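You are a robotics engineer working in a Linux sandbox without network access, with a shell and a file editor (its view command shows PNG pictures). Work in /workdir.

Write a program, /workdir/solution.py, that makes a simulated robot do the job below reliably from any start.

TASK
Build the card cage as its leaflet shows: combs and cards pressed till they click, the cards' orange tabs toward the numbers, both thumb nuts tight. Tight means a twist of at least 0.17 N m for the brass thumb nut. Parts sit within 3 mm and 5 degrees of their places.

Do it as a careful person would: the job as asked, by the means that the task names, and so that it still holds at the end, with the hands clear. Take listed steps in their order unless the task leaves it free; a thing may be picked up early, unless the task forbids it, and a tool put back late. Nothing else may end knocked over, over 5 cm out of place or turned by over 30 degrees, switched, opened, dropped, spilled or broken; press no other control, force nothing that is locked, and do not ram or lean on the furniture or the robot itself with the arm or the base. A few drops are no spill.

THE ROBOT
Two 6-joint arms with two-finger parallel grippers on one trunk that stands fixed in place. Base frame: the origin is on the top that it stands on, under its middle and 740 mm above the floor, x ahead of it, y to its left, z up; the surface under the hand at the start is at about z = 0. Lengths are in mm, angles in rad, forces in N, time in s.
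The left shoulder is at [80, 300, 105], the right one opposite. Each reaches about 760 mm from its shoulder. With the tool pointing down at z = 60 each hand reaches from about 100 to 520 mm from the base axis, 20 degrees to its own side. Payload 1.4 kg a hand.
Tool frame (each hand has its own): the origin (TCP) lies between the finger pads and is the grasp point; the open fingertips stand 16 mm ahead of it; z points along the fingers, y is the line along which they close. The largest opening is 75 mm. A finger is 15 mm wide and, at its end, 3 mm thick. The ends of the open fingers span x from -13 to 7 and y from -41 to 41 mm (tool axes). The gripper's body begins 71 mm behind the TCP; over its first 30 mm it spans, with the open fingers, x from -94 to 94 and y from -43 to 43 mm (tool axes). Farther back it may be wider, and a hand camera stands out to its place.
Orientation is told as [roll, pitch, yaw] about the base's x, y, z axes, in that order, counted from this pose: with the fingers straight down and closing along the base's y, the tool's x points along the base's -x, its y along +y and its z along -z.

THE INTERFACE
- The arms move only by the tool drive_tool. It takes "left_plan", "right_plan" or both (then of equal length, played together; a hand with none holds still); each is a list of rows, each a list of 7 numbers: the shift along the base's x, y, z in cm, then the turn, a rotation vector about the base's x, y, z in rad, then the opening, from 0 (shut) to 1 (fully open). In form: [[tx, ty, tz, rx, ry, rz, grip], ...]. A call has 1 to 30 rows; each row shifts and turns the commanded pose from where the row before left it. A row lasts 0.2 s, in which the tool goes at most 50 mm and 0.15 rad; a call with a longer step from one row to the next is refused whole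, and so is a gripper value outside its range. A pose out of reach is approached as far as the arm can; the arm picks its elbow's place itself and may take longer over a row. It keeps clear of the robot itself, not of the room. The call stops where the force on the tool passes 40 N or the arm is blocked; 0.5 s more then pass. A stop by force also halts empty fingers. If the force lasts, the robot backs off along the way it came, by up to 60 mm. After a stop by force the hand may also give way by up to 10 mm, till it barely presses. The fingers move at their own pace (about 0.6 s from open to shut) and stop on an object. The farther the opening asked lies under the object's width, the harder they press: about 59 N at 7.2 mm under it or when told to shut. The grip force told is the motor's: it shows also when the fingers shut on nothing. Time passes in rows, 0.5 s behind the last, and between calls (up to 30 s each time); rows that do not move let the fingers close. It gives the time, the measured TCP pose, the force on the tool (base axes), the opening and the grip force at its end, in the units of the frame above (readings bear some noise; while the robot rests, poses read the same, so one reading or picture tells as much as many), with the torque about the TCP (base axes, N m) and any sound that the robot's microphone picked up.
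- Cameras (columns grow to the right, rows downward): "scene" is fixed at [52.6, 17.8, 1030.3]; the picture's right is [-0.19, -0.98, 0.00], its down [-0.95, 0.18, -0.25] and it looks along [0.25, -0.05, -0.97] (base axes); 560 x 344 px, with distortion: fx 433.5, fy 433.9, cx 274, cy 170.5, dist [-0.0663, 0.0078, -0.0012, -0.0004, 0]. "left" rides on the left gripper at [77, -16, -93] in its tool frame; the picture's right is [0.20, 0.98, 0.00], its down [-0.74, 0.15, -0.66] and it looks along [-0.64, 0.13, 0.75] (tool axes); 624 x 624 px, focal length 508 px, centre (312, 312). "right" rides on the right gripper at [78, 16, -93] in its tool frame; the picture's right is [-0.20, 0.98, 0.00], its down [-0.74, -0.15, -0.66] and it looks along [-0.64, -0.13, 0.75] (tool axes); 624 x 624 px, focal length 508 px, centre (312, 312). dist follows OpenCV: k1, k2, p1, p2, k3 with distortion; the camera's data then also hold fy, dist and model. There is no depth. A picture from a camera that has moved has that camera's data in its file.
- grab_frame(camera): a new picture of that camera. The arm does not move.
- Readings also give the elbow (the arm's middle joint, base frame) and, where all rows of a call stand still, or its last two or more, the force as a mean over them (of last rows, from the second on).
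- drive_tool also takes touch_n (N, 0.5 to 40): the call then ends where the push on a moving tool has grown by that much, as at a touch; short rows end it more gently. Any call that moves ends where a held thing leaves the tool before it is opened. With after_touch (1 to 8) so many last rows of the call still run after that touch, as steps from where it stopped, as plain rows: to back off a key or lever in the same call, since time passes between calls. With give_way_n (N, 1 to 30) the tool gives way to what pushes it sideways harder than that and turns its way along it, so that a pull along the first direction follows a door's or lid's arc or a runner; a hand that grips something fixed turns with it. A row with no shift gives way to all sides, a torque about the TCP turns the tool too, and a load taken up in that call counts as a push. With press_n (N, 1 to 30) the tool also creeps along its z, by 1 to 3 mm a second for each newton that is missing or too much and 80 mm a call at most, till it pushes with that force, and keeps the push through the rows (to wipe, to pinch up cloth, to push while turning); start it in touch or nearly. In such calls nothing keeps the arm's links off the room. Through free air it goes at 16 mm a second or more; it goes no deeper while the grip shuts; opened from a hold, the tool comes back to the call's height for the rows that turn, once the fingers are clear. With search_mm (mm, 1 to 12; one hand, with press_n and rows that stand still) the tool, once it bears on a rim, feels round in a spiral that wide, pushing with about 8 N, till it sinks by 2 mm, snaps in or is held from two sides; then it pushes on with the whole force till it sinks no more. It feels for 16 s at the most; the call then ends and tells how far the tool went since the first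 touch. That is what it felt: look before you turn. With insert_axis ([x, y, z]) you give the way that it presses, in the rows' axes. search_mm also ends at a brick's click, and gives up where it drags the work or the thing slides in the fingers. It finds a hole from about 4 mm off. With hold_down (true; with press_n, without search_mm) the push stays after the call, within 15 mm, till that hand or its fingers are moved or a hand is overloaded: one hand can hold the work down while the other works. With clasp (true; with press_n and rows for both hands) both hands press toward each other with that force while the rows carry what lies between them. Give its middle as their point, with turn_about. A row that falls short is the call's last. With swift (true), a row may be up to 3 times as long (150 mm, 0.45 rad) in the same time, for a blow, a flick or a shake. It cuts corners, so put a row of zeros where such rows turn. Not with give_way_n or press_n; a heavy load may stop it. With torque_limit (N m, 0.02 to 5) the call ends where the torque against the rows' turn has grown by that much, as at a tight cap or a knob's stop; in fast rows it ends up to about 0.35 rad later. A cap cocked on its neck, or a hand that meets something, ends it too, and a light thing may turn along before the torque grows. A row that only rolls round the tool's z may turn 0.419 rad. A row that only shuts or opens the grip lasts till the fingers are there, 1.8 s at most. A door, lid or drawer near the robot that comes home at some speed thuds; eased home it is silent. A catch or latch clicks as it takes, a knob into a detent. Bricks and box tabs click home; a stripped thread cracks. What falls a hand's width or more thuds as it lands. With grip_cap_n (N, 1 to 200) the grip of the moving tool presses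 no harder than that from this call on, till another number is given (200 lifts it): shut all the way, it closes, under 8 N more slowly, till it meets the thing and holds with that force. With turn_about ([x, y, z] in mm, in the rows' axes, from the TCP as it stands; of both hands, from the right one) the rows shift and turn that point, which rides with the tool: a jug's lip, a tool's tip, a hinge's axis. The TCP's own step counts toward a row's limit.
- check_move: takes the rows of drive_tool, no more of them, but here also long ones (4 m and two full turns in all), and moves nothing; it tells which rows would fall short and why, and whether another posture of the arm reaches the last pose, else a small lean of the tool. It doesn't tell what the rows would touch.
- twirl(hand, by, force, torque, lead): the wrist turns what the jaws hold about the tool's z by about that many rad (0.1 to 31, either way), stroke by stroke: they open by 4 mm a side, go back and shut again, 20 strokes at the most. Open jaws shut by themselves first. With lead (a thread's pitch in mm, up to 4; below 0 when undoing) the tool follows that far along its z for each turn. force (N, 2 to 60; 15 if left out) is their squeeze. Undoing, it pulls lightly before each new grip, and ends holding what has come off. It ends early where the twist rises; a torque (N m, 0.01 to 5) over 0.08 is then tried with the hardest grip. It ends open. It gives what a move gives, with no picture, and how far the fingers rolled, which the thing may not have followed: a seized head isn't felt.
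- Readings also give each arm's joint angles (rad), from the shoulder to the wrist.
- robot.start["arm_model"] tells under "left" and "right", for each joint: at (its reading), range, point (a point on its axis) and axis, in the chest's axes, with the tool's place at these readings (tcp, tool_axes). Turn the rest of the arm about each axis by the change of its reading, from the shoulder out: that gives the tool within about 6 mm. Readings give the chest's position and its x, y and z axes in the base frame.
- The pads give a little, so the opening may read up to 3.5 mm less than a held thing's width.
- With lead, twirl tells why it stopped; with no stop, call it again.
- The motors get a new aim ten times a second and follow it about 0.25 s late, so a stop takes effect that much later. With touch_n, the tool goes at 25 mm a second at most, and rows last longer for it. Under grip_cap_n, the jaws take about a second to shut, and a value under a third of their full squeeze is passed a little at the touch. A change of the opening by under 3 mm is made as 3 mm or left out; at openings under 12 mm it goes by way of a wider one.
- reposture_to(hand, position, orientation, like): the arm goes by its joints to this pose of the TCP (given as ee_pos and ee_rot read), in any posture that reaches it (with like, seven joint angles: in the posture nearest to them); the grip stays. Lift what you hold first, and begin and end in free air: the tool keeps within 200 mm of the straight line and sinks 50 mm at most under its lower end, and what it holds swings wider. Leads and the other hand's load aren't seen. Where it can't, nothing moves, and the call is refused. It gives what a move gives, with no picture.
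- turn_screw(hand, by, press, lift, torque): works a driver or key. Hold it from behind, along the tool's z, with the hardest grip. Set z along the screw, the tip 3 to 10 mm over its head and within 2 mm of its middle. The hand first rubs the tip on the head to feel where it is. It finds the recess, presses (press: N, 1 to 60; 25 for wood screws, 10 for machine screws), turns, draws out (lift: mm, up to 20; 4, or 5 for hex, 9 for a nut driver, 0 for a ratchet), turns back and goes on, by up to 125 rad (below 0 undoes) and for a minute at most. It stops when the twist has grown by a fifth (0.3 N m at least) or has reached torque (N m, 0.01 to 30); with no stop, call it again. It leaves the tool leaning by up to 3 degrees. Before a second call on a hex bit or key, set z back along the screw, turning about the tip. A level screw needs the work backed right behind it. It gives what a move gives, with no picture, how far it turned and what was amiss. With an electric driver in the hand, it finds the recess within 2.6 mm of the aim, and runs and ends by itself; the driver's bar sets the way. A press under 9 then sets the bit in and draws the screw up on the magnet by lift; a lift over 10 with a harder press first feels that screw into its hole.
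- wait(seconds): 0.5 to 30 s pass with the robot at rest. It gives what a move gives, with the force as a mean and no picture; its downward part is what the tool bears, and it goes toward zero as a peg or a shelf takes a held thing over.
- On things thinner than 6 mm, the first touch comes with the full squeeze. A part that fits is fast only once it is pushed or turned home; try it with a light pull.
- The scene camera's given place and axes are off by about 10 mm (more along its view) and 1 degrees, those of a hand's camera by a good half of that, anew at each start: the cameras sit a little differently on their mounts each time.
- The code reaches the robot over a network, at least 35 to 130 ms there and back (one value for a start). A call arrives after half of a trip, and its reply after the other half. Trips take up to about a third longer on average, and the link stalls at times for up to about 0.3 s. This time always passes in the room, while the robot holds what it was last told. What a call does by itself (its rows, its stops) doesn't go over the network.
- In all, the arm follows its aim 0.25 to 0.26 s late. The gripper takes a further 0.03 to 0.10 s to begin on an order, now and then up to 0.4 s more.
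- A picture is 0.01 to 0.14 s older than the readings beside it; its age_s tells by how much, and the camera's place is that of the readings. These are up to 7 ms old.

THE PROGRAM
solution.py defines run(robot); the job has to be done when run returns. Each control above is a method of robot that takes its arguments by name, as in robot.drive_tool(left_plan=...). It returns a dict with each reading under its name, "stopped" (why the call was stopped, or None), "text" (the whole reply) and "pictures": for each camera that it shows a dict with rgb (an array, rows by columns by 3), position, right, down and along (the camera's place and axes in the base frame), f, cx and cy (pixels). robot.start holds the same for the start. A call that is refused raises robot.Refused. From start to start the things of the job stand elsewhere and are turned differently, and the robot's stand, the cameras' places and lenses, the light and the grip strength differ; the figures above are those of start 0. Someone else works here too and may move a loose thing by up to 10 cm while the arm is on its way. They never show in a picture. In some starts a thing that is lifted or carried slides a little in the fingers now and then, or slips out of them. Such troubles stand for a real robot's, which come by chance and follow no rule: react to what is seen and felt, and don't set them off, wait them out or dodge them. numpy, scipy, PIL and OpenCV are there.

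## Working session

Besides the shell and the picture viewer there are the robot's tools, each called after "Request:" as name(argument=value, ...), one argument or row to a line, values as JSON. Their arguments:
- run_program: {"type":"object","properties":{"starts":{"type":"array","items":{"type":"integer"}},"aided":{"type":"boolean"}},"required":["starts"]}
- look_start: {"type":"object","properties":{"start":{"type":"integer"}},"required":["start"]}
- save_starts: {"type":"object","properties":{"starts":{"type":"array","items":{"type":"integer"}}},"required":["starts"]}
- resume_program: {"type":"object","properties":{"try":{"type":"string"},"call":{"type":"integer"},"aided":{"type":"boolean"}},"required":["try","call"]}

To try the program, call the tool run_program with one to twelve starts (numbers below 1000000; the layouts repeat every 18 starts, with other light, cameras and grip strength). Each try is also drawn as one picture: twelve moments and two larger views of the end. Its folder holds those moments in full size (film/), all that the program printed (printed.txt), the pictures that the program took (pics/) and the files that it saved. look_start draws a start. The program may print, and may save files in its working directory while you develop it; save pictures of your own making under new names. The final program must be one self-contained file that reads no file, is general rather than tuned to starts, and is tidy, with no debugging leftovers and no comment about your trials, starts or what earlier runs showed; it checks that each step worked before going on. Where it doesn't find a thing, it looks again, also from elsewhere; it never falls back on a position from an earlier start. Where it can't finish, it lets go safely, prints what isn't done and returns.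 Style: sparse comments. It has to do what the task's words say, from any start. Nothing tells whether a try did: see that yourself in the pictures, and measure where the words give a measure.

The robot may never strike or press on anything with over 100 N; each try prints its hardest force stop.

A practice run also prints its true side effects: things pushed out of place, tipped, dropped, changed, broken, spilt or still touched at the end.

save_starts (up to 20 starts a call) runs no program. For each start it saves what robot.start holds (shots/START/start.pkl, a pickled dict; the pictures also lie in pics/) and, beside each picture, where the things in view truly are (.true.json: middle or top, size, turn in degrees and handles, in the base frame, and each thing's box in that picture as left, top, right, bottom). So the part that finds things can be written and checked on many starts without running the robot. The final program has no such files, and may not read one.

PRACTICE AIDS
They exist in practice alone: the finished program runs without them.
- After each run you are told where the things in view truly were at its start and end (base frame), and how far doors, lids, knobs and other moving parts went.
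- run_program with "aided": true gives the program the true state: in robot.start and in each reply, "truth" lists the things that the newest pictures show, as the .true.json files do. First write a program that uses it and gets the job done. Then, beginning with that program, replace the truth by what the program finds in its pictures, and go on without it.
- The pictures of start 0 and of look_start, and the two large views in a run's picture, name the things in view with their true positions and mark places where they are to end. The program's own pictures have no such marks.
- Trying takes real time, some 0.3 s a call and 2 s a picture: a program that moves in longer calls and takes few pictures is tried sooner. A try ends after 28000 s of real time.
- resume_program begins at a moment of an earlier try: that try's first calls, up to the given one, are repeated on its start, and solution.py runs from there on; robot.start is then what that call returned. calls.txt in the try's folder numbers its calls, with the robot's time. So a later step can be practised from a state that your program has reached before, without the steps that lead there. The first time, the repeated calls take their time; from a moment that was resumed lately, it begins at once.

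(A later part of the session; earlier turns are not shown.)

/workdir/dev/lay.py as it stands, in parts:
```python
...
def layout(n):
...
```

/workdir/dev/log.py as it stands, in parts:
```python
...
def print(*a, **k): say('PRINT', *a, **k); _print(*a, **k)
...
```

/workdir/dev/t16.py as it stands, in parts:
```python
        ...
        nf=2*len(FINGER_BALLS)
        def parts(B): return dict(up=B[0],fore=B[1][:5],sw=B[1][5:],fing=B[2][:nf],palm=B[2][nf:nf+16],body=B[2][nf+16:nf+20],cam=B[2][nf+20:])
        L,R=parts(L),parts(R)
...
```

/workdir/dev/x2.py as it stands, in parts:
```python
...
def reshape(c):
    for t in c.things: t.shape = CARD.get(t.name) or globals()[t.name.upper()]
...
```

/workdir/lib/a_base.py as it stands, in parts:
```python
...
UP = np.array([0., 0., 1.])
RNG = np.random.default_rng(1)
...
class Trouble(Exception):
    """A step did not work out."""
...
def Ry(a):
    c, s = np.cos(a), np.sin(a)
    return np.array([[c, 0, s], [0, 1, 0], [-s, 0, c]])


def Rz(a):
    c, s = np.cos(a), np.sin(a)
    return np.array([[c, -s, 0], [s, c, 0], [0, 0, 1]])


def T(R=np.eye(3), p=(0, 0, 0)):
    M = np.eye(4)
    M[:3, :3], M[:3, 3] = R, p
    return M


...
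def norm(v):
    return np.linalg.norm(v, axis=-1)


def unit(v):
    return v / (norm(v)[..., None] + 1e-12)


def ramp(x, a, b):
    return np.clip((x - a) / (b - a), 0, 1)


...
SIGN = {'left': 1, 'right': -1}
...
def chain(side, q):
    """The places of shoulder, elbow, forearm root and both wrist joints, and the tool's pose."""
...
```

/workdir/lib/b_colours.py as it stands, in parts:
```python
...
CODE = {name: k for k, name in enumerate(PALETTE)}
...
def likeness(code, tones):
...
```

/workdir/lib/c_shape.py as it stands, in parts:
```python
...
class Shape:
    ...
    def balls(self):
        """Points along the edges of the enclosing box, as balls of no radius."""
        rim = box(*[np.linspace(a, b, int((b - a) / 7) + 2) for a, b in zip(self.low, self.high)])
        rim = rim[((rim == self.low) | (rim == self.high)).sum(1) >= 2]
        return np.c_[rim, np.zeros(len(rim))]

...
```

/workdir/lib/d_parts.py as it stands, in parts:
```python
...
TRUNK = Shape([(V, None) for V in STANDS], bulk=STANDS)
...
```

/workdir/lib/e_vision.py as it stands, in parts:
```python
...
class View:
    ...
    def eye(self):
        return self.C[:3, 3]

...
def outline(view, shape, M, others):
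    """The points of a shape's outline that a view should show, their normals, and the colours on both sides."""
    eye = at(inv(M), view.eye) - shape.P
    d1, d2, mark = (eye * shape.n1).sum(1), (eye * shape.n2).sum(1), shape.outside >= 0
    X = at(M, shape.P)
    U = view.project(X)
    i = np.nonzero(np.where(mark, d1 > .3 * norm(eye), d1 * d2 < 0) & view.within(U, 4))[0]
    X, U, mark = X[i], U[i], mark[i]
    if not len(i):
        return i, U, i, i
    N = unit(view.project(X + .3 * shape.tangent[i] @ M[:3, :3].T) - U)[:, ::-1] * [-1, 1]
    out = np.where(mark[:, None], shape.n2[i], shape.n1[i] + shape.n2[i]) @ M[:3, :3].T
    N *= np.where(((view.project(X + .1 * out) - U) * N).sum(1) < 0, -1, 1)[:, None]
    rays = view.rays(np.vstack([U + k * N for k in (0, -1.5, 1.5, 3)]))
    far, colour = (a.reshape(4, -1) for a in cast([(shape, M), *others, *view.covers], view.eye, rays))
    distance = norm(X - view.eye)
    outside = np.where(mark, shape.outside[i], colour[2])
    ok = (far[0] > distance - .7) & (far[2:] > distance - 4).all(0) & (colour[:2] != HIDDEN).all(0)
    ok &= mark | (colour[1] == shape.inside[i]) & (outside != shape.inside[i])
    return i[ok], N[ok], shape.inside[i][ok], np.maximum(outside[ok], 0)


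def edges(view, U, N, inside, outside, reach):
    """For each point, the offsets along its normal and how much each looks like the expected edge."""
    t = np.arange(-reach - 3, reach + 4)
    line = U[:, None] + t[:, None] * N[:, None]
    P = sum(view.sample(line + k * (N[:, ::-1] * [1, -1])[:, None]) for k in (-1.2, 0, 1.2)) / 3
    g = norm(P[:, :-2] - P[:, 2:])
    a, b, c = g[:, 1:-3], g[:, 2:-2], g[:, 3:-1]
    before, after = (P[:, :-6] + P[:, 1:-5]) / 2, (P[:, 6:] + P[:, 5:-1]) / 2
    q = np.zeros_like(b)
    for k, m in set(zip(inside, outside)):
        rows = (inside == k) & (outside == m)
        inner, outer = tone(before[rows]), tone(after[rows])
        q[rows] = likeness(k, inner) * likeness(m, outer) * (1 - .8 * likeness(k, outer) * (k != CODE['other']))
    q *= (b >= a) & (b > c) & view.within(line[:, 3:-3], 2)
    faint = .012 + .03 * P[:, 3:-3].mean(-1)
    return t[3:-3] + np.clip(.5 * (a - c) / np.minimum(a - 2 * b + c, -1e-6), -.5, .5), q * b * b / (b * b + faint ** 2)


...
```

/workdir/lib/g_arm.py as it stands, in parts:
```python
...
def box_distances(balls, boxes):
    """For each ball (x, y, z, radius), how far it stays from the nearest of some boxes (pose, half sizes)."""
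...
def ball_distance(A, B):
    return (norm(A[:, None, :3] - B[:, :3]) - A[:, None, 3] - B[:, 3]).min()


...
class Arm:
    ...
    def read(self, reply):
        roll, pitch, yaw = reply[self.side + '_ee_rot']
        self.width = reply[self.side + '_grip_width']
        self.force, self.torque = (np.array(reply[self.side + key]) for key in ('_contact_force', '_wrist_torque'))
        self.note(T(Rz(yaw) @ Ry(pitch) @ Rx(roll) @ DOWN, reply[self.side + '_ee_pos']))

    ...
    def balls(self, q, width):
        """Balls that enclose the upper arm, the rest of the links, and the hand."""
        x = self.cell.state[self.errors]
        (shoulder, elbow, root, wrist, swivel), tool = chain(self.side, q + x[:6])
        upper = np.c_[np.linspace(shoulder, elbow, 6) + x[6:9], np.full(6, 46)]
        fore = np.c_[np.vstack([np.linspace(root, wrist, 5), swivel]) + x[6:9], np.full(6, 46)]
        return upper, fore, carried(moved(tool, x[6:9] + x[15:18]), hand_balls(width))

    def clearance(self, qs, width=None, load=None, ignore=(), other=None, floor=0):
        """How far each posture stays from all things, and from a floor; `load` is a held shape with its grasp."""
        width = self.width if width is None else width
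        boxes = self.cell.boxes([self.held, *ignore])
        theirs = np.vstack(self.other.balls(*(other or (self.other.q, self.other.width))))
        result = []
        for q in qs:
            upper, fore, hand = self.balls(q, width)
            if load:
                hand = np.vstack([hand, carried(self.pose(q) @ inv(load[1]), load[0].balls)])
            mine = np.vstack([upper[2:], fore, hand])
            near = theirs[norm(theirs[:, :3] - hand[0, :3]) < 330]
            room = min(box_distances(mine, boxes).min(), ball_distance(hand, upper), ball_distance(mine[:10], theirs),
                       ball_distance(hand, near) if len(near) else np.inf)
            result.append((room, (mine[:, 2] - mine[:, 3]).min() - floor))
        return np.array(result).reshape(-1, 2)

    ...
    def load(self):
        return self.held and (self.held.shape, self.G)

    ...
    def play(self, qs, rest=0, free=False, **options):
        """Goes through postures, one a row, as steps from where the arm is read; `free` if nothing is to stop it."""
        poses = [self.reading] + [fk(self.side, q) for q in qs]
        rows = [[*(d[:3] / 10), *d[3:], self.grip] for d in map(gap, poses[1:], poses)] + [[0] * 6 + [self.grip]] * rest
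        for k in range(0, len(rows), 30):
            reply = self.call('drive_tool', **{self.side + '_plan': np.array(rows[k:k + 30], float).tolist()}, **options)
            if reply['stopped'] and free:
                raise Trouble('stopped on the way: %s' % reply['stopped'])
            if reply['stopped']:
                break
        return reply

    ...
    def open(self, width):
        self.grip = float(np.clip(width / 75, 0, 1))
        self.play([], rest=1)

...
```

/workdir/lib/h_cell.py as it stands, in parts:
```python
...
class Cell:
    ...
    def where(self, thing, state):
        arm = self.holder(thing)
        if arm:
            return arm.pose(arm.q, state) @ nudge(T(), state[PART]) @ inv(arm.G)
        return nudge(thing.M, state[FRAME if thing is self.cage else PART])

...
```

```bash
cd /workdir; cat > dev/t19.py <<'E'
exec(open('/workdir/dev/lay.py').read())
from scipy.optimize import least_squares
D=pickle.load(open('/workdir/tmp/guardD.pkl','rb'))
S=[]
for d in D:
    if d[0]!='aa': continue
    k=d[1]
    if k is None: S+= [(0,d[2][j],d[3][j]) for j in (29,24)]
    else: S+=[(1,d[2][k],d[3][k]),(0,d[2][k-1],d[3][k-1])]
lab=np.array([s[0] for s in S])
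def frames(side,q):
    j,tool=chain(side,q)
    R3=Rz(q[0])@Ry(q[1]+q[2]); R4=R3@Ry(q[3]); R5=R4@Rz(q[4])
    return T(R3,j[3]),T(R4,j[4]),T(R5,j[4]),tool
F={side:np.array([frames(side,s[1+i]) for s in S]) for i,side in enumerate(SIGN)}
B0=[(0,-150,0,0,46),(0,-100,0,0,46),(0,-50,0,0,46),(0,0,25,0,46),(0,0,-25,0,46),(1,-10,0,45,50),(1,-50,0,35,40),(2,20,0,0,46),
 (3,-44,0,-120,45),(3,-44,25,-80,45),(3,-44,-25,-80,45),(3,-80,25,-80,25),(3,-80,-25,-80,25),(3,-5,25,-80,25),(3,-5,-25,-80,25),(3,84,0,-101,35),(3,35,0,-115,15),
 (3,-25,45,-35,25),(3,-25,-45,-35,25),(3,0,40,5,10),(3,0,-40,5,10)]
fr=np.array([b[0] for b in B0]); x0=np.array([b[1:] for b in B0],float).ravel()
def allp(x):
    x=x.reshape(-1,4)
    P=[np.einsum('sbij,bj->sbi',F[s][:,fr,:3,:3],x[:,:3])+F[s][:,fr,:3,3] for s in SIGN]
    V=P[0][:,:,None]-P[1][:,None]
    return V,norm(V)-x[:,3,None]-x[:,3]
def res(x):
    d=allp(x)[1].reshape(len(S),-1).min(1); return np.r_[np.where(lab==1,np.maximum(d+.5,0),np.maximum(.5-d,0)),.15*(x-x0)]
def jac(x):
    V,d=allp(x); n=len(fr); k=d.reshape(len(S),-1).argmin(1); i,j=np.divmod(k,n); s=np.arange(len(S)); u=unit(V[s,i,j]); dm=d[s,i,j]
    sg=np.where(lab==1,dm+.5>0,-1.*(.5-dm>0)); J=np.zeros((len(S),n,4))
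    J[s,i,:3]+=np.einsum('sij,si->sj',F['left'][s,fr[i],:3,:3],u); J[s,j,:3]-=np.einsum('sij,si->sj',F['right'][s,fr[j],:3,:3],u); J[s,i,3]-=1; J[s,j,3]-=1
    return np.vstack([J.reshape(len(S),-1)*sg[:,None],.15*np.eye(len(x))])
best=None
for k in range(8):
    r=least_squares(res,x0+RNG.normal(0,5,len(x0))*(k>0),jac,loss='soft_l1',f_scale=3,max_nfev=200)
    if best is None or r.cost<best.cost: best=r
    print(round(r.cost),end=' ')
print(); print(np.c_[fr,best.x.reshape(-1,4).round()].astype(int))
d=allp(best.x)[1].reshape(len(S),-1).min(1)
print(np.sort(d[lab==1])[-10:].round(),np.sort(d[lab==0])[:10].round())
E
timeout 500 python3 dev/t19.py
```

```text
Traceback (most recent call last):
  File "/workdir/dev/t19.py", line 34, in <module>
    r=least_squares(res,x0+RNG.normal(0,5,len(x0))*(k>0),jac,loss='soft_l1',f_scale=3,max_nfev=200)
  File "/workdir/dev/t19.py", line 26, in res
    d=allp(x)[1].reshape(len(S),-1).min(1); return np.r_[np.where(lab==1,np.maximum(d+.5,0),np.maximum(.5-d,0)),.15*(x-x0)]
      ~~~~^^^
  File "/workdir/dev/t19.py", line 22, in allp
    P=[np.einsum('sbij,bj->sbi',F[s][:,fr,:3,:3],x[:,:3])+F[s][:,fr,:3,3] for s in SIGN]
       ~~~~~~~~~~~~~~~~~~~~~~~~~~~~~~~~~~~~~~~~~~~~~~~~~~^~~~~~~~~~~~~~~~
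ValueError: operands could not be broadcast together with shapes (600,21,3) (21,600,3) 
```

```bash
cd /workdir; sed -i "s/F\[s\]\[:,fr,:3,3\]/F[s][:,fr][:,:,:3,3]/; s/F\[s\]\[:,fr,:3,:3\]/F[s][:,fr][:,:,:3,:3]/" dev/t19.py; timeout 500 python3 dev/t19.py
```

```text
1679 1803 1200 1518 1597 772 1199 1699 
[[   0 -195  -22   19   63]
 [   0 -100    7    3   34]
 [   0  -21    0   12   56]
 [   0   -3   10  -45   30]
 [   0   -1  -24  -15   30]
 [   1   -6   11   51    9]
 [   1   -4    5   52   43]
 [   2   19   -6  -17   31]
 [   3  -37   -1 -182   29]
 [   3  -70   64  -50    4]
 [   3  -52  -57  -21    7]
 [   3 -136   24  -93  -22]
 [   3 -109  -11  -81   10]
 [   3  -18   22  -87   -7]
 [   3   -8  -28 -106   25]
 [   3   82    8 -108   22]
 [   3   36   15 -111    8]
 [   3  -16   67  -72   13]
 [   3  -18  -90  -75    3]
 [   3   23   35    3    0]
 [   3   44  -55  -18    7]]
[ 4.  4.  4.  6.  6. 10. 11. 18. 24. 26.] [-10.  -8.  -8.  -6.  -5.  -5.  -4.  -3.  -3.  -3.]
```

```bash
cd /workdir; cat > dev/t20.py <<'E'
exec(open('/workdir/dev/lay.py').read())
c,_=layout(0); A={a.side:a for a in c.arms}
D=pickle.load(open('/workdir/tmp/guardD.pkl','rb'))
out=[]
for d in D:
    if d[0]!='ab' or d[1] is None: continue
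    q=d[3][d[1]]; u,f,h=A[d[2]].balls(q,75); B=np.vstack([f,h])
    bd=box_distances(B,TRUNK.bulk); i=bd.argmin()
    out.append((min(bd.min(),ball_distance(h,u)),d[4],round(bd.min()),i,B[i].round(),round(ball_distance(h,u)),q.round(1)))
for o in sorted(out,key=first,reverse=True)[:25]: print(*o)
print(len(out),sum(d[0]=='ab' for d in D))
E
python3 dev/t20.py; grep -n "would meet" runs/026_start0/dev.txt | head -5
```

```text
44.11814880371094 other 44 2 [104.  39. 311.  46.] 252 [-1.4  0.4  0.3 -0.3 -0.1  0.1]
42.373191833496094 other 42 1 [103.  31. 349.  46.] 240 [-1.4  0.6 -0.2  0.4  0.6 -1.5]
40.057861328125 other 40 0 [ 99. -45. 343.  46.] 194 [ 1.4  0.8 -0.6  0.9 -0.3 -0.7]
37.81072235107422 other 38 0 [ 99. -23. 318.  46.] 251 [ 1.4  0.9 -0.5 -0.  -0.4 -0.5]
36.99023749873323 other 37 6 [107. 271. 109.   2.] 251 [ 1.2  0.6 -0.  -0.2  0.8 -0.1]
32.56999969482422 other 33 1 [ 93.  39. 347.  46.] 240 [-1.4  0.5 -0.1  0.4  0.5 -1.6]
31.78406524658203 other 32 0 [ 89. -51. 348.  46.] 237 [ 1.5  0.7 -0.4  0.5 -0.4 -0.4]
27.823280853271484 other 28 105 [ 145. -269.   86.   15.] 248 [-1.4  0.7  0.1 -0.6  0.1  1. ]
26.46428680419922 robot 26 1 [ 85.  46. 322.  46.] 252 [-1.5  0.5  0.2 -0.3  0.4 -0.5]
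24.377830505371094 robot 24 2 [ 85.  23. 328.  46.] 242 [-1.5  0.4  0.1  0.4  0.   0.3]
24.23453955078125 other 24 52 [134. 236.  88.  15.] 250 [ 1.4  0.6  0.2 -0.5 -0.  -0.6]
21.674102783203125 other 22 0 [ 83.  31. 330.  46.] 245 [-1.5  0.8 -0.5  0.2  0.5  0.6]
20.540542602539062 other 21 0 [ 82.  -6. 288.  46.] 227 [ 1.5  0.9 -0.1 -0.4 -0.9 -1.2]
20.524574279785156 robot 21 106 [ 51.  -7. 127.  15.] 185 [-1.4 -0.1  0.7  0.2 -0.1  1.4]
20.090049743652344 other 20 1 [ 81.  32. 337.  46.] 243 [-1.5  0.6 -0.   0.3  0.5  0.5]
19.959709047715933 robot 26 6 [ 107. -228.   60.    2.] 20 [ 1.5 -0.1  0.8  1.3 -0.2 -0.6]
19.586272773094578 robot 45 56 [  63. -404.   50.    2.] 20 [-1.5 -0.4  0.8  1.2 -0.   0.7]
18.627745891067217 robot 19 9 [105. 235.  48.   2.] 252 [ 1.4  0.4  0.3 -0.1  0.  -0.5]
17.915489196777344 other 18 1 [ 79.   9. 328.  46.] 238 [-1.5  0.7 -0.2  0.4  0.3  1.3]
17.1910400390625 robot 17 106 [ 47. -17. 125.  15.] 192 [-1.5 -0.   0.7  0.2 -0.1  1.4]
16.516518966671654 robot 29 6 [  70. -376.   63.    2.] 17 [-1.1 -0.1  0.7  1.3 -0.1 -0.6]
16.3433850054471 other 16 56 [121. 315.  78.   2.] 248 [ 1.3  0.7  0.2 -0.6  0.3  1.5]
14.915214538574219 other 15 0 [ 74.  45. 345.  46.] 210 [-1.5  0.8 -0.6  1.   0.4  1.4]
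14.428787231445312 other 14 130 [133. 267. 103.  29.] 248 [ 1.3  0.8 -0.5  0.1 -0.3  0.7]
13.046073913574219 other 13 0 [ 74.  17. 314.  46.] 149 [-1.5  0.9 -0.6  1.4  0.7  1.1]
73 200
233:   [246] left drive_tool ['left hand out of reach, approached as far as the arm can: row 1 (row 1: the arm would meet the other arm; short by 3.0 mm and 0.0 rad)'] [-1.6  1.2 -0.2]
234:   [247] left drive_tool ['left hand out of reach, approached as far as the arm can: row 1 (row 1: the arm would meet the other arm; short by 7.0 mm and 0.017 rad)'] [-0.1  0.1  0.2]
235:   [248] left drive_tool ['left hand out of reach, approached as far as the arm can: row 1 (row 1: the arm would meet the other arm; short by 7.0 mm and 0.017 rad)'] [-0.4  0.1 -0.6]
236:   [249] left drive_tool ['left hand out of reach, approached as far as the arm can: row 1 (row 1: the arm would meet the other arm; short by 7.0 mm and 0.017 rad)'] [-0.9  0.8 -0.2]
239:   [252] left drive_tool ['left hand out of reach, approached as far as the arm can: row 1 (row 1: the arm would meet the other arm; short by 4.0 mm and 0.0 rad)'] [-0.4  0.4  1.2]
```

```bash
cd /workdir; python3 - <<'E'
import re
p='lib/g_arm.py'; s=open(p).read()
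s=s.replace("""        upper = np.c_[np.linspace(shoulder, elbow, 6) + x[6:9], np.full(6, 46)]
        fore = np.c_[np.vstack([np.linspace(root, wrist, 5), swivel]) + x[6:9], np.full(6, 46)]
""","""        motor = swivel + 50 * Rz(q[0]) @ Ry(q[1:4].sum()) @ UP
        upper = np.c_[np.linspace(shoulder, elbow, 6) + x[6:9], np.full(6, 46)]
        fore = np.c_[np.vstack([np.linspace(root, wrist, 5), swivel, motor]) + x[6:9], [58, 52, 50, 50, 54, 46, 46]]
""")
open(p,'w').write(s)
E
sed -i "s/sw=B\[1\]\[5:\]/sw=B[1][5:6],mot=B[1][6:]/" dev/t16.py; python3 dev/t16.py | sed -n '1,22p;$p'
```

```text
blocked [(13, 'palm', 'fore'), (17, 'cam', 'fing'), (20, 'fing', 'fore')]
blocked [(11, 'mot', 'palm'), (11, 'mot', 'fing'), (29, 'palm', 'fing')]
blocked [(10, 'fing', 'mot'), (10, 'fing', 'fing'), (16, 'cam', 'mot')]
blocked [(8, 'fing', 'mot'), (23, 'palm', 'mot'), (45, 'fing', 'sw')]
blocked [(6, 'fore', 'palm'), (9, 'fore', 'fing'), (27, 'mot', 'fing')]
blocked [(4, 'fing', 'mot'), (6, 'palm', 'mot'), (26, 'palm', 'fore')]
blocked [(3, 'mot', 'fing'), (18, 'fing', 'fing'), (21, 'mot', 'palm')]
blocked [(3, 'mot', 'fing'), (5, 'fing', 'cam'), (15, 'palm', 'fing')]
blocked [(2, 'fing', 'mot'), (5, 'cam', 'fing'), (24, 'palm', 'mot')]
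blocked [(2, 'fore', 'fing'), (7, 'mot', 'fing'), (7, 'sw', 'fing')]
blocked [(2, 'fore', 'fing'), (14, 'fore', 'palm'), (15, 'cam', 'fing')]
blocked [(2, 'fing', 'sw'), (11, 'palm', 'fore'), (13, 'fing', 'fore')]
blocked [(1, 'fing', 'mot'), (13, 'palm', 'mot'), (17, 'fing', 'palm')]
blocked [(1, 'mot', 'fing'), (20, 'mot', 'palm'), (45, 'mot', 'cam')]
blocked [(1, 'mot', 'fing'), (33, 'fore', 'fing'), (48, 'sw', 'fing')]
blocked [(1, 'fore', 'mot'), (27, 'sw', 'mot'), (35, 'fore', 'fore')]
blocked [(1, 'sw', 'fing'), (3, 'fore', 'palm'), (6, 'mot', 'fing')]
blocked [(0, 'fing', 'sw'), (1, 'fing', 'mot'), (6, 'palm', 'mot')]
blocked [(0, 'fore', 'fing'), (9, 'fore', 'palm'), (24, 'fore', 'mot')]
blocked [(-1, 'fing', 'mot'), (23, 'palm', 'mot'), (44, 'fing', 'sw')]
blocked [(-1, 'fing', 'mot'), (23, 'palm', 'mot'), (39, 'fing', 'fing')]
blocked [(-1, 'mot', 'fing'), (23, 'mot', 'palm'), (46, 'mot', 'body')]
[-30.89 -18.42  -9.09   2.27  13.34] [-29.11 -12.31  -8.15  -5.63  -5.  ] 300
```

```bash
cd /workdir; python3 - <<'E'
def sub(p,a,b):
    s=open(p).read(); assert s.count(a)==1,(p,a,s.count(a)); open(p,'w').write(s.replace(a,b))
sub('lib/g_arm.py',"ball_distance(mine[:10], theirs)","ball_distance(mine[:11], theirs)")
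sub('lib/g_arm.py',"""            if reply['stopped'] and free:
""","""            if 'would meet' in reply['text']:
                raise Trouble('the arm comes too close to the robot')
            if reply['stopped'] and free:
""")
sub('lib/e_vision.py',"np.maximum(outside[ok], 0)","np.where(outside == CODE['paper'], 0, np.maximum(outside, 0))[ok]")
sub('lib/e_vision.py',"""        q[rows] = likeness(k, inner) * likeness(m, outer) * (1 - .8 * likeness(k, outer) * (k != CODE['other']))
""","""        behind = np.maximum(likeness(m, outer), .5 * ramp(outer[2], .35, .2))
        q[rows] = likeness(k, inner) * behind * (1 - .8 * likeness(k, outer) * (k != CODE['other']))
""")
E
./mk dev/log.py
```

```text
(no output)
```

Request:
run_program(
  starts=[0,1],
  aided=true,
)

```text
start 0: the program ran to its end; ended at 1194 s after 948 calls; force stops 1, the hardest at 46 N; side effects: none; picture: runs/029_start0/film.png
truly, at the start (base frame, mm): spacer pillar middle [303.0, -270.0, 38.0], turned -90.0 degrees; spacer pillar middle [303.0, -325.0, 38.0], turned -90.0 degrees; locking bar middle [217.0, -104.0, 13.0], turned -90.0 degrees; guide comb middle [302.0, -95.0, 18.0], turned -85.0 degrees; guide comb middle [262.0, -112.0, 18.0], turned -90.0 degrees; power card middle [418.0, -391.0, 37.0], turned -90.0 degrees; processor card middle [418.0, 79.0, 37.0], turned -90.0 degrees; memory card middle [418.0, 169.0, 37.0], turned -90.0 degrees; memory card middle [418.0, -301.0, 37.0], turned -90.0 degrees; video card middle [288.0, 89.0, 37.0], turned -90.0 degrees; sound card middle [418.0, 124.0, 37.0], turned -90.0 degrees; port card middle [418.0, -346.0, 37.0], turned -90.0 degrees; brass thumb nut middle [240.0, -363.0, 7.0], turned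 34.0 degrees; brass thumb nut middle [137.0, -63.0, 7.0], turned 86.0 degrees; scrap tray middle [398.0, 315.0, 11.0], turned -90.0 degrees; cooling fan middle [374.0, 530.0, 62.0], turned -90.0 degrees
truly, at the end (base frame, mm): spacer pillar middle [418.0, 14.0, 46.0], turned -74.0 degrees; spacer pillar middle [418.0, -234.0, 46.0], turned -73.0 degrees; locking bar middle [418.0, -110.0, 84.0], turned -90.0 degrees; guide comb middle [377.0, -110.0, 30.0], turned -90.0 degrees; guide comb middle [459.0, -110.0, 30.0], turned -90.0 degrees; power card middle [418.0, -27.0, 49.0], turned -90.0 degrees; processor card middle [418.0, -54.0, 49.0], turned -90.0 degrees; memory card middle [418.0, -82.0, 49.0], turned -90.0 degrees; memory card middle [418.0, -111.0, 49.0], turned -90.0 degrees; video card middle [418.0, -139.0, 49.0], turned -90.0 degrees; sound card middle [418.0, -167.0, 49.0], turned -90.0 degrees; port card middle [418.0, -195.0, 49.0], turned -90.0 degrees; brass thumb nut middle [240.0, -363.0, 7.0], turned 34.0 degrees; brass thumb nut middle [407.0, 153.0, 13.0], turned 54.0 degrees; scrap tray middle [398.0, 315.0, 11.0], turned -90.0 degrees; cooling fan middle [374.0, 530.0, 62.0], turned -90.0 degrees
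trying again: the yellow card is not home
trying again: the bar has slid in the fingers
trying again: the nut is not where it was
trying again: the nut does not go in
trying again: the nut has slid in the fingers
trying again: the nut is not where it was
trying again: no place for the nut
trying again: no place for the nut
Stopped: no place for the nut. Not done: nut, nut.

start 1: the program ran to its end; ended at 1093 s after 812 calls; force stops 0; side effects: none; picture: runs/029_start1/film.png
truly, at the start (base frame, mm): spacer pillar middle [303.0, -220.0, 38.0], turned -90.0 degrees; spacer pillar middle [303.0, -275.0, 38.0], turned -90.0 degrees; locking bar middle [188.0, -48.0, 8.0], turned -90.0 degrees; guide comb middle [322.0, -83.0, 6.0], turned 81.0 degrees; guide comb middle [241.0, -15.0, 18.0], turned -92.0 degrees; power card middle [418.0, -341.0, 37.0], turned -90.0 degrees; memory card middle [418.0, 219.0, 37.0], turned -90.0 degrees; memory card middle [418.0, -251.0, 37.0], turned -90.0 degrees; sound card middle [418.0, 174.0, 37.0], turned -90.0 degrees; port card middle [418.0, -296.0, 37.0], turned -90.0 degrees; brass thumb nut middle [294.0, -333.0, 7.0], turned 126.0 degrees; brass thumb nut middle [204.0, -340.0, 7.0], turned 138.0 degrees; scrap tray middle [398.0, 365.0, 11.0], turned -90.0 degrees; steel thumb nut middle [374.0, 524.0, 76.0], turned -90.0 degrees; leaflet middle [619.0, -167.0, 133.0], turned -91.0 degrees; cooling fan middle [374.0, 580.0, 62.0], turned -90.0 degrees
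truly, at the end (base frame, mm): spacer pillar middle [418.0, -184.0, 46.0], turned -8.0 degrees; locking bar middle [418.0, -60.0, 85.0], turned -90.0 degrees; guide comb middle [377.0, -60.0, 30.0], turned 90.0 degrees; guide comb middle [459.0, -60.0, 30.0], turned -90.0 degrees; power card middle [418.0, 23.0, 49.0], turned -90.0 degrees; processor card middle [418.0, -5.0, 49.0], turned -90.0 degrees; memory card middle [418.0, -32.0, 49.0], turned -90.0 degrees; memory card middle [418.0, -61.0, 49.0], turned -90.0 degrees; video card middle [418.0, -89.0, 49.0], turned -90.0 degrees; sound card middle [418.0, -117.0, 49.0], turned -90.0 degrees; port card middle [418.0, -145.0, 49.0], turned -90.0 degrees; brass thumb nut middle [294.0, -333.0, 7.0], turned 126.0 degrees; brass thumb nut middle [204.0, -340.0, 7.0], turned 138.0 degrees; scrap tray middle [398.0, 365.0, 11.0], turned -90.0 degrees; steel thumb nut middle [374.0, 524.0, 76.0], turned -90.0 degrees; cooling fan middle [374.0, 580.0, 62.0], turned -90.0 degrees
trying again: the pillar is not where it was
trying again: stopped on the way: stopped in row 4 (right hand): the held thing left the tool; the commanded pose is now the measured one
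trying again: the bar does not line up
trying again: the nut has moved
trying again: no place for the nut
trying again: no place for the nut
trying again: no place for the nut
trying again: no place for the nut
trying again: no place for the nut
Stopped: no place for the nut. Not done: nut, nut.
```

View /workdir/runs/029_start0/film.png

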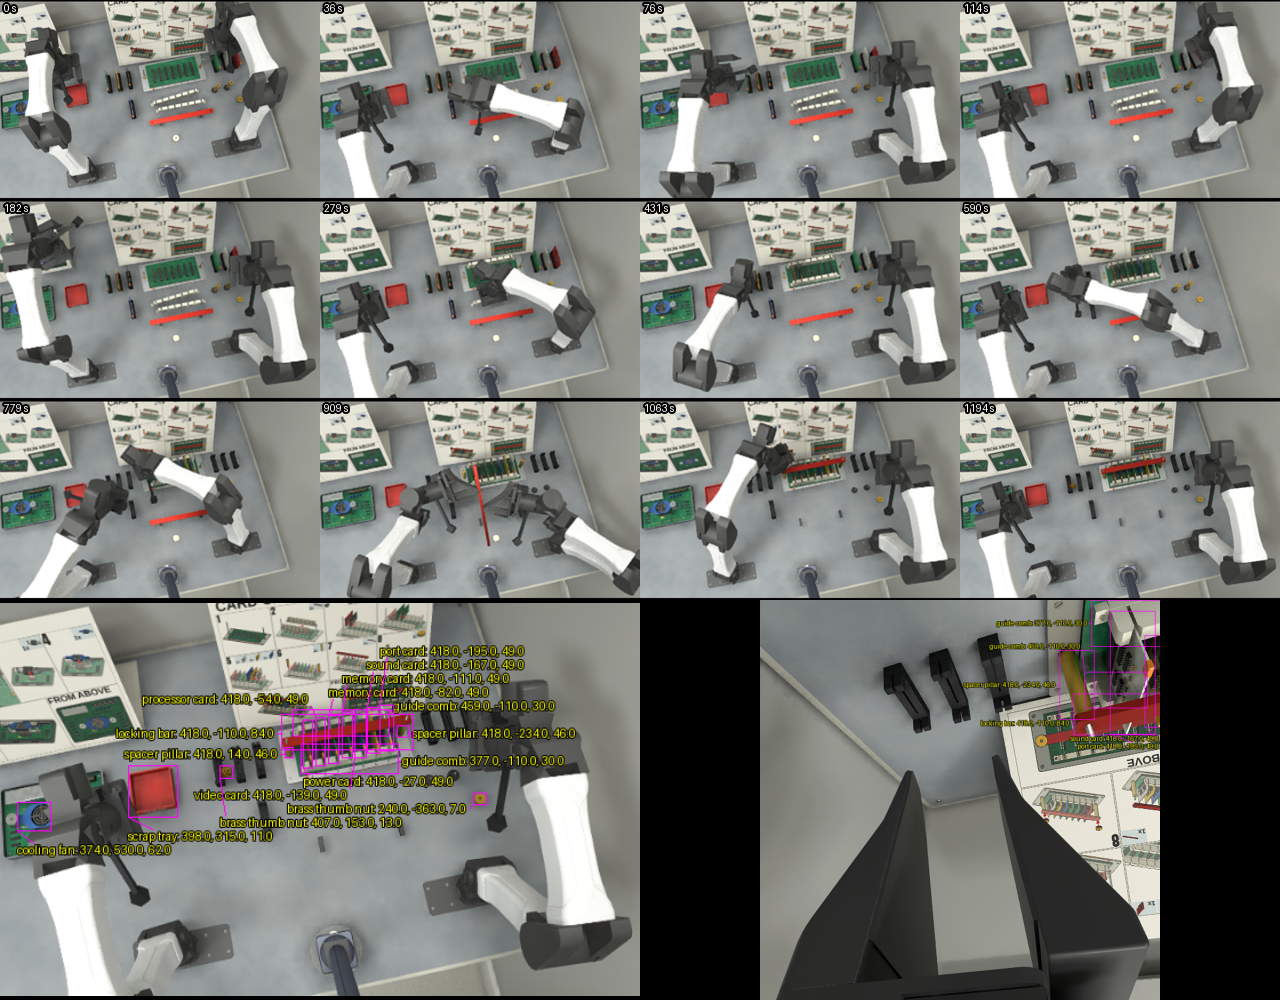

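```bash
cd /workdir; grep -n "CHECKPOINT\|real time\|PRINT\|stopped" runs/029_start0/dev.txt | grep -v touch | cut -c1-190; awk '/CHECKPOINT 6 /,/CHECKPOINT 7 /' runs/029_start0/dev.txt | cut -c1-170
```

```text
105:CHECKPOINT -1 call 90 time 181.6
106:real time 168 cpu 56
147:CHECKPOINT 0 call 150 time 267.8
148:real time 250 cpu 63
171:   [186] right drive_tool ["stopped in row 8 (right hand): the force on the tool changed by as much as was asked; the commanded pose now lies on the row's line, as far along as t"] [ 2.1
187:CHECKPOINT 1 call 196 time 314.4
188:real time 305 cpu 66
207:   [226] right drive_tool ["stopped in row 5 (right hand): the force on the tool changed by as much as was asked; the commanded pose now lies on the row's line, as far along as t"] [0.6 
221:CHECKPOINT 2 call 236 time 361.3
222:real time 355 cpu 69
247:   [285] left drive_tool ["stopped in row 6 (left hand): the force on the tool changed by as much as was asked; the commanded pose now lies on the row's line, as far along as th"] [-1.5 
260:CHECKPOINT 3 call 294 time 418.3
261:real time 420 cpu 72
280:   [325] left drive_tool ["stopped in row 5 (left hand): the force on the tool changed by as much as was asked; the commanded pose now lies on the row's line, as far along as th"] [-2.1 
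294:CHECKPOINT 4 call 335 time 465.4
295:real time 468 cpu 75
314:   [371] right drive_tool ["stopped in row 6 (right hand): the force on the tool changed by as much as was asked; the commanded pose now lies on the row's line, as far along as t"] [-1.3
330:CHECKPOINT 5 call 381 time 519.0
331:real time 518 cpu 77
350:   [411] right drive_tool ["stopped in row 5 (right hand): the force on the tool changed by as much as was asked; the commanded pose now lies on the row's line, as far along as t"] [-1.6
367:CHECKPOINT 6 call 424 time 571.0
368:real time 570 cpu 80
389:   [462] right drive_tool ["stopped in row 6 (right hand): the force on the tool changed by as much as was asked; the commanded pose now lies on the row's line, as far along as t"] [-2.4
398:   [468] right drive_tool ['stopped in row 5 (right hand): the force on the tool passed its limit at 46 N (the readings are from after the stop); the commanded pose is now the me'] [-13.
408:PRINT trying again: the yellow card is not home
427:   [508] right drive_tool ["stopped in row 6 (right hand): the force on the tool changed by as much as was asked; the commanded pose now lies on the row's line, as far along as t"] [-2.1
442:CHECKPOINT 7 call 519 time 679.9
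443:real time 680 cpu 86
462:   [552] right drive_tool ["stopped in row 5 (right hand): the force on the tool changed by as much as was asked; the commanded pose now lies on the row's line, as far along as t"] [-1.8
477:CHECKPOINT 8 call 563 time 729.8
478:real time 727 cpu 88
503:   [599] right drive_tool ["stopped in row 11 (right hand): the force on the tool changed by as much as was asked; the commanded pose now lies on the row's line, as far along as "] [-0.8
514:CHECKPOINT 9 call 608 time 786.2
515:real time 788 cpu 93
536:   [639] right drive_tool ["stopped in row 13 (right hand): the force on the tool changed by as much as was asked; the commanded pose now lies on the row's line, as far along as "] [ 0.6
547:CHECKPOINT 10 call 648 time 837.5
548:real time 839 cpu 96
567:PRINT trying again: the bar has slid in the fingers
607:CHECKPOINT 11 call 736 time 945.1
608:real time 939 cpu 102
625:   [761] left drive_tool ["stopped in row 7 (left hand): the force on the tool changed by as much as was asked; the commanded pose now lies on the row's line, as far along as th"] [-0.7 
639:PRINT trying again: the nut is not where it was
666:   [815] left drive_tool ["stopped in row 4 (left hand): the force on the tool changed by as much as was asked; the commanded pose now lies on the row's line, as far along as th"] [-1.4 
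674:   [825] left drive_tool ["stopped in row 5 (left hand): the force on the tool changed by as much as was asked; the commanded pose now lies on the row's line, as far along as th"] [-1.5 
680:   [829] left drive_tool ["stopped in row 6 (left hand): the force on the tool changed by as much as was asked; the commanded pose now lies on the row's line, as far along as th"] [-2.2 
688:   [837] left drive_tool ["stopped in row 4 (left hand): the force on the tool changed by as much as was asked; the commanded pose now lies on the row's line, as far along as th"] [-1.5 
700:PRINT trying again: the nut does not go in
710:PRINT trying again: the nut has slid in the fingers
722:   [867] left drive_tool ["stopped in row 6 (left hand): the force on the tool changed by as much as was asked; the commanded pose now lies on the row's line, as far along as th"] [-2.2 
730:   [874] left drive_tool ["stopped in row 6 (left hand): the force on the tool changed by as much as was asked; the commanded pose now lies on the row's line, as far along as th"] [-1.  
736:   [878] left drive_tool ["stopped in row 5 (left hand): the force on the tool changed by as much as was asked; the commanded pose now lies on the row's line, as far along as th"] [-2.1 
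752:   [910] left drive_tool ["stopped in row 6 (left hand): the force on the tool changed by as much as was asked; the commanded pose now lies on the row's line, as far along as th"] [-1.9 
767:PRINT trying again: the nut is not where it was
786:PRINT trying again: no place for the nut
792:PRINT trying again: no place for the nut
798:PRINT Stopped: no place for the nut. Not done: nut, nut.
799:real time 1218 cpu 137
CHECKPOINT 6 call 424 time 571.0
real time 570 cpu 80
> fit [424] t=571 real=570 yellow card [428. 127.  36.] 
> take [424] t=571 real=570 yellow card [428. 127.  36.] r 1.2 G[-13   0  61] z[ 0.7  0.  -0.7] sp24
> reach_for [425] t=577 real=573 yellow card [428. 127.  36.] r 1.2 G[-13   0  61] z[ 0.7  0.  -0.7] sp24
  pic 145 [428] right yellow card 86/123 [-3.6  0.3  4.8  0.2  0.1 -0.2]  
  pic 146 [432] right yellow card 56/112 [ 0.4 -0.2  0.2 -0.1 -0.3 -0. ]  
< reach_for widths [13.5, 0.5] [424.7 127.4  40. ]
      truth sound card [418.0, 124.0, 37.0] -90.0 0
  pic 147 [439] right yellow card 65/113 [ 3.2  0.4  2.2 -0.2 -0.6 -0. ]  
< take widths [13.5, 0.5] [428.8 127.4  82.6]
      truth sound card [420.0, 125.0, 79.0] -90.0 1
> insert [439] t=591 real=585 right 
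  pic 148 [442] left yellow card 64/67 [-0.4 -0.3  0.1  0.1  0.8  1. ]  err [-2.7 -0.8 33.7 -0.2  1.3  0.7]
  pic 149 [443] right yellow card 73/131 [ 0.1  0.2 -0.7  0.   0.1 -0.7] cage err [-3.3 -0.8 33.1 -0.3  1.5 -0.1]
  pic 150 [448] left yellow card 59/61 [ 0.  -0.4  0.4 -0.   0.1  0.1]  err [ 0.  -1.5 26.6 -0.1 -0.1 -0.1]
  pic 151 [449] right yellow card 66/120 [-0.   0.1 -0.  -0.  -0.1  0. ]  err [-0.5 -1.9 26.2 -0.2 -0.2  0. ]
  pic 152 [454] left yellow card 58/62 [-0.1 -0.3  0.2 -0.   0.   0. ]  err [-0.7 -0.2 26.5  0.2  0.1 -0.1]
  pic 153 [455] right yellow card 63/118 [-0.1 -0.  -0.1 -0.   0.  -0.1] cage err [-1.7 -0.5 26.3  0.1  0.2 -0.1]
  pic 154 [460] left yellow card 42/46 [-0.5  0.1  0.7 -0.  -0.1 -0. ]  err [ 1.  -0.5 11.   0.  -0.4 -0.1]
  pic 155 [461] right yellow card 45/86 [-0.1  0.1  0.   0.  -0.   0.1] cage err [ 0.3 -0.2 10.5  0.  -0.4  0.2]
> enter [461] t=613 real=612  
   [462] right drive_tool ["stopped in row 6 (right hand): the force on the tool changed by as much as was asked; the commanded pose now lies on the row's line, as far al
  pic 156 [463] left yellow card 41/46 [ 0.3  0.   0.1 -0.   0.2  0.1]  err [0.8 0.1 4.2 0.2 0.1 0.1]
  pic 157 [464] right yellow card 35/68 [-0.1  0.1  0.1  0.  -0.   0.1] cage err [0.2 0.  4.4 0.2 0.1 0.3]
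< enter widths [13.5, 0.5] [ 431.8 -164.9   53.4]
      truth sound card [419.0, -167.0, 54.0] -90.0 1
> press [464] t=615 real=616 right
    push 10 F [-2.9  0.6 12.8] T [-0.02 -0.14  0.01] [-0.9  0.2  2.7 -0.   0.1  0.5]
    push 16 F [-5.7 -1.3 18.2] T [ 0.   -0.28 -0.09] [-2.9 -0.6 -1.9 -0.5  0.7  0.6]
    push 22 F [-7.5 -1.9 25.6] T [-0.01 -0.51  0.01] [-6.4 -3.2 -6.7 -1.2  1.3  0.5]
   [468] right drive_tool ['stopped in row 5 (right hand): the force on the tool passed its limit at 46 N (the readings are from after the stop); the commanded pose is no
    push 26 F [-13.2  -1.3  17.7] T [ 0.09 -0.15 -0.1 ] [ 0.2 -0.7  1.8 -1.  -0.8  0. ]
    push 3 F [-0.4 -0.3  1.5] T [ 0.05 -0.06 -0.05] [-0.   0.8  3.5 -1.  -0.9  0.2]
  pic 158 [473] left yellow card 55/58 [ 1.3 -0.4  1.6  0.1 -0.3 -0.2]  err [ 1.   0.4  4.9 -0.9 -1.1  0. ]
  pic 159 [474] right yellow card None cage err [ 1.   0.4  4.9 -0.9 -1.1  0. ]
< insert TROUBLE the yellow card is not home
< insert widths [13.5, 13.5] [ 431.9 -163.9   53.9]
      truth sound card [418.0, -166.0, 54.0] -90.0 2
< fit TROUBLE the yellow card is not home
> recover [474] t=627 real=629
PRINT trying again: the yellow card is not home
> fit [476] t=630 real=630 yellow card [ 432. -164.   54.] 
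> take [476] t=630 real=631 yellow card [ 432. -164.   54.] r 0.5 G[-7  0 62] z[ 0.3  0.  -0.9] sp14
> reach_for [478] t=638 real=634 yellow card [ 432. -164.   54.] r 0.5 G[-7  0 62] z[ 0.3  0.  -0.9] sp14
  pic 160 [481] right yellow card 104/134 [-2.  -0.4  0.4  0.1 -0.2  0.1] cage err [-1.   0.   5.2 -0.8 -1.3  0.1]
  pic 161 [485] right yellow card 105/137 [-0.3  0.3 -0.  -0.   0.1 -0.1] cage err [-1.3  0.2  5.3 -0.8 -1.2  0.1]
< reach_for widths [13.5, 0.5] [ 429.5 -164.1   54.4]
      truth sound card [418.0, -167.0, 54.0] -90.0 2
  pic 162 [491] right yellow card 91/135 [ 1.9  0.5 -0.  -0.2 -0.5  0.3] cage err [ 0.4 -0.2 40.5 -0.8 -1.5  0.2]
< take widths [13.5, 0.5] [ 431.1 -164.5   89.5]
      truth sound card [418.0, -167.0, 90.0] -90.0 2
> insert [491] t=650 real=645 right 
  pic 163 [494] left yellow card 149/156 [ 0.8  0.9  0.1  0.8  0.2 -0.5] cage err [ 3.1  0.3 39.5  0.1 -0.2 -0.6]
  pic 164 [495] right yellow card 88/129 [-0.1 -0.8 -0.4 -0.6 -0.2  0.5] cage err [ 3.  -0.6 39.4 -0.5 -0.4 -0.1]
  pic 165 [500] left yellow card 71/74 [ 0.5 -0.   0.5  0.  -0.1 -0. ] cage err [-0.1  0.9 27.4  0.3 -0.2  0.2]
  pic 166 [501] right yellow card 83/128 [-0.3 -0.1 -0.2 -0.   0.1  0. ] cage err [-0.4  0.2 27.   0.3 -0.1  0.1]
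  pic 167 [506] left yellow card 59/64 [ 0.3 -0.1  0.2 -0.   0.   0. ] cage err [ 0.6  0.3 10.4  0.1 -0.3 -0. ]
  pic 168 [507] right yellow card 65/109 [ 0.1 -0.1 -0.  -0.1  0.  -0. ] cage err [ 0.3 -0.2 10.3  0.1 -0.2 -0. ]
> enter [507] t=666 real=665  
   [508] right drive_tool ["stopped in row 6 (right hand): the force on the tool changed by as much as was asked; the commanded pose now lies on the row's line, as far al
  pic 169 [509] left yellow card 58/61 [ 0.2 -0.1  0.3 -0.   0.   0. ] cage err [ 0.7  0.1  4.  -0.1 -0.2  0. ]
  pic 170 [510] right yellow card 41/80 [ 0.  -0.  -0.1 -0.  -0.  -0. ]  err [ 0.7 -0.2  4.1 -0.1 -0.3  0. ]
< enter widths [13.5, 0.5] [ 432.1 -164.9   53.1]
      truth sound card [419.0, -167.0, 54.0] -90.0 0
> press [510] t=669 real=669 right
    push 10 F [-1.   0.5 16.1] T [ 0.01 -0.29 -0.01] [-0.5 -0.7  1.9 -0.2 -0.1  0.1]
    push 16 F [-0.2 -0.5 15.4] T [ 0.04 -0.28  0.02] [-0.9 -0.1  1.8 -0.2 -0.2  0.2]
   [513] right drive_tool ['heard: snap'] [ 1.6 -0.2 14.5]
    push 22 F [ 1.6 -0.2 14.5] T [0.03 0.12 0.01] [-1.6 -0.7 -3.6 -0.4  0.3  0.1]
    push 3 F [1.7 0.8 0.8] T [ 0.04 -0.07 -0.01] [ 0.  -1.4 -2.  -0.3  0.  -0. ]
  pic 171 [518] left yellow card 61/70 [ 0.2  1.  -0.1 -0.2  0.2  0.3] cage err [ 0.2 -0.5 -2.1 -0.5  0.2  0.2]
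  pic 172 [519] right yellow card 46/58 [ 0.   0.5  0.2  0.5  0.2 -0.1] cage err [ 0.1  0.  -1.9 -0.1  0.4  0.1]
< insert widths [13.5, 13.5] [ 431.9 -164.7   47.2]
      truth sound card [418.0, -167.0, 49.0] -90.0 0
CHECKPOINT 7 call 519 time 679.9
```

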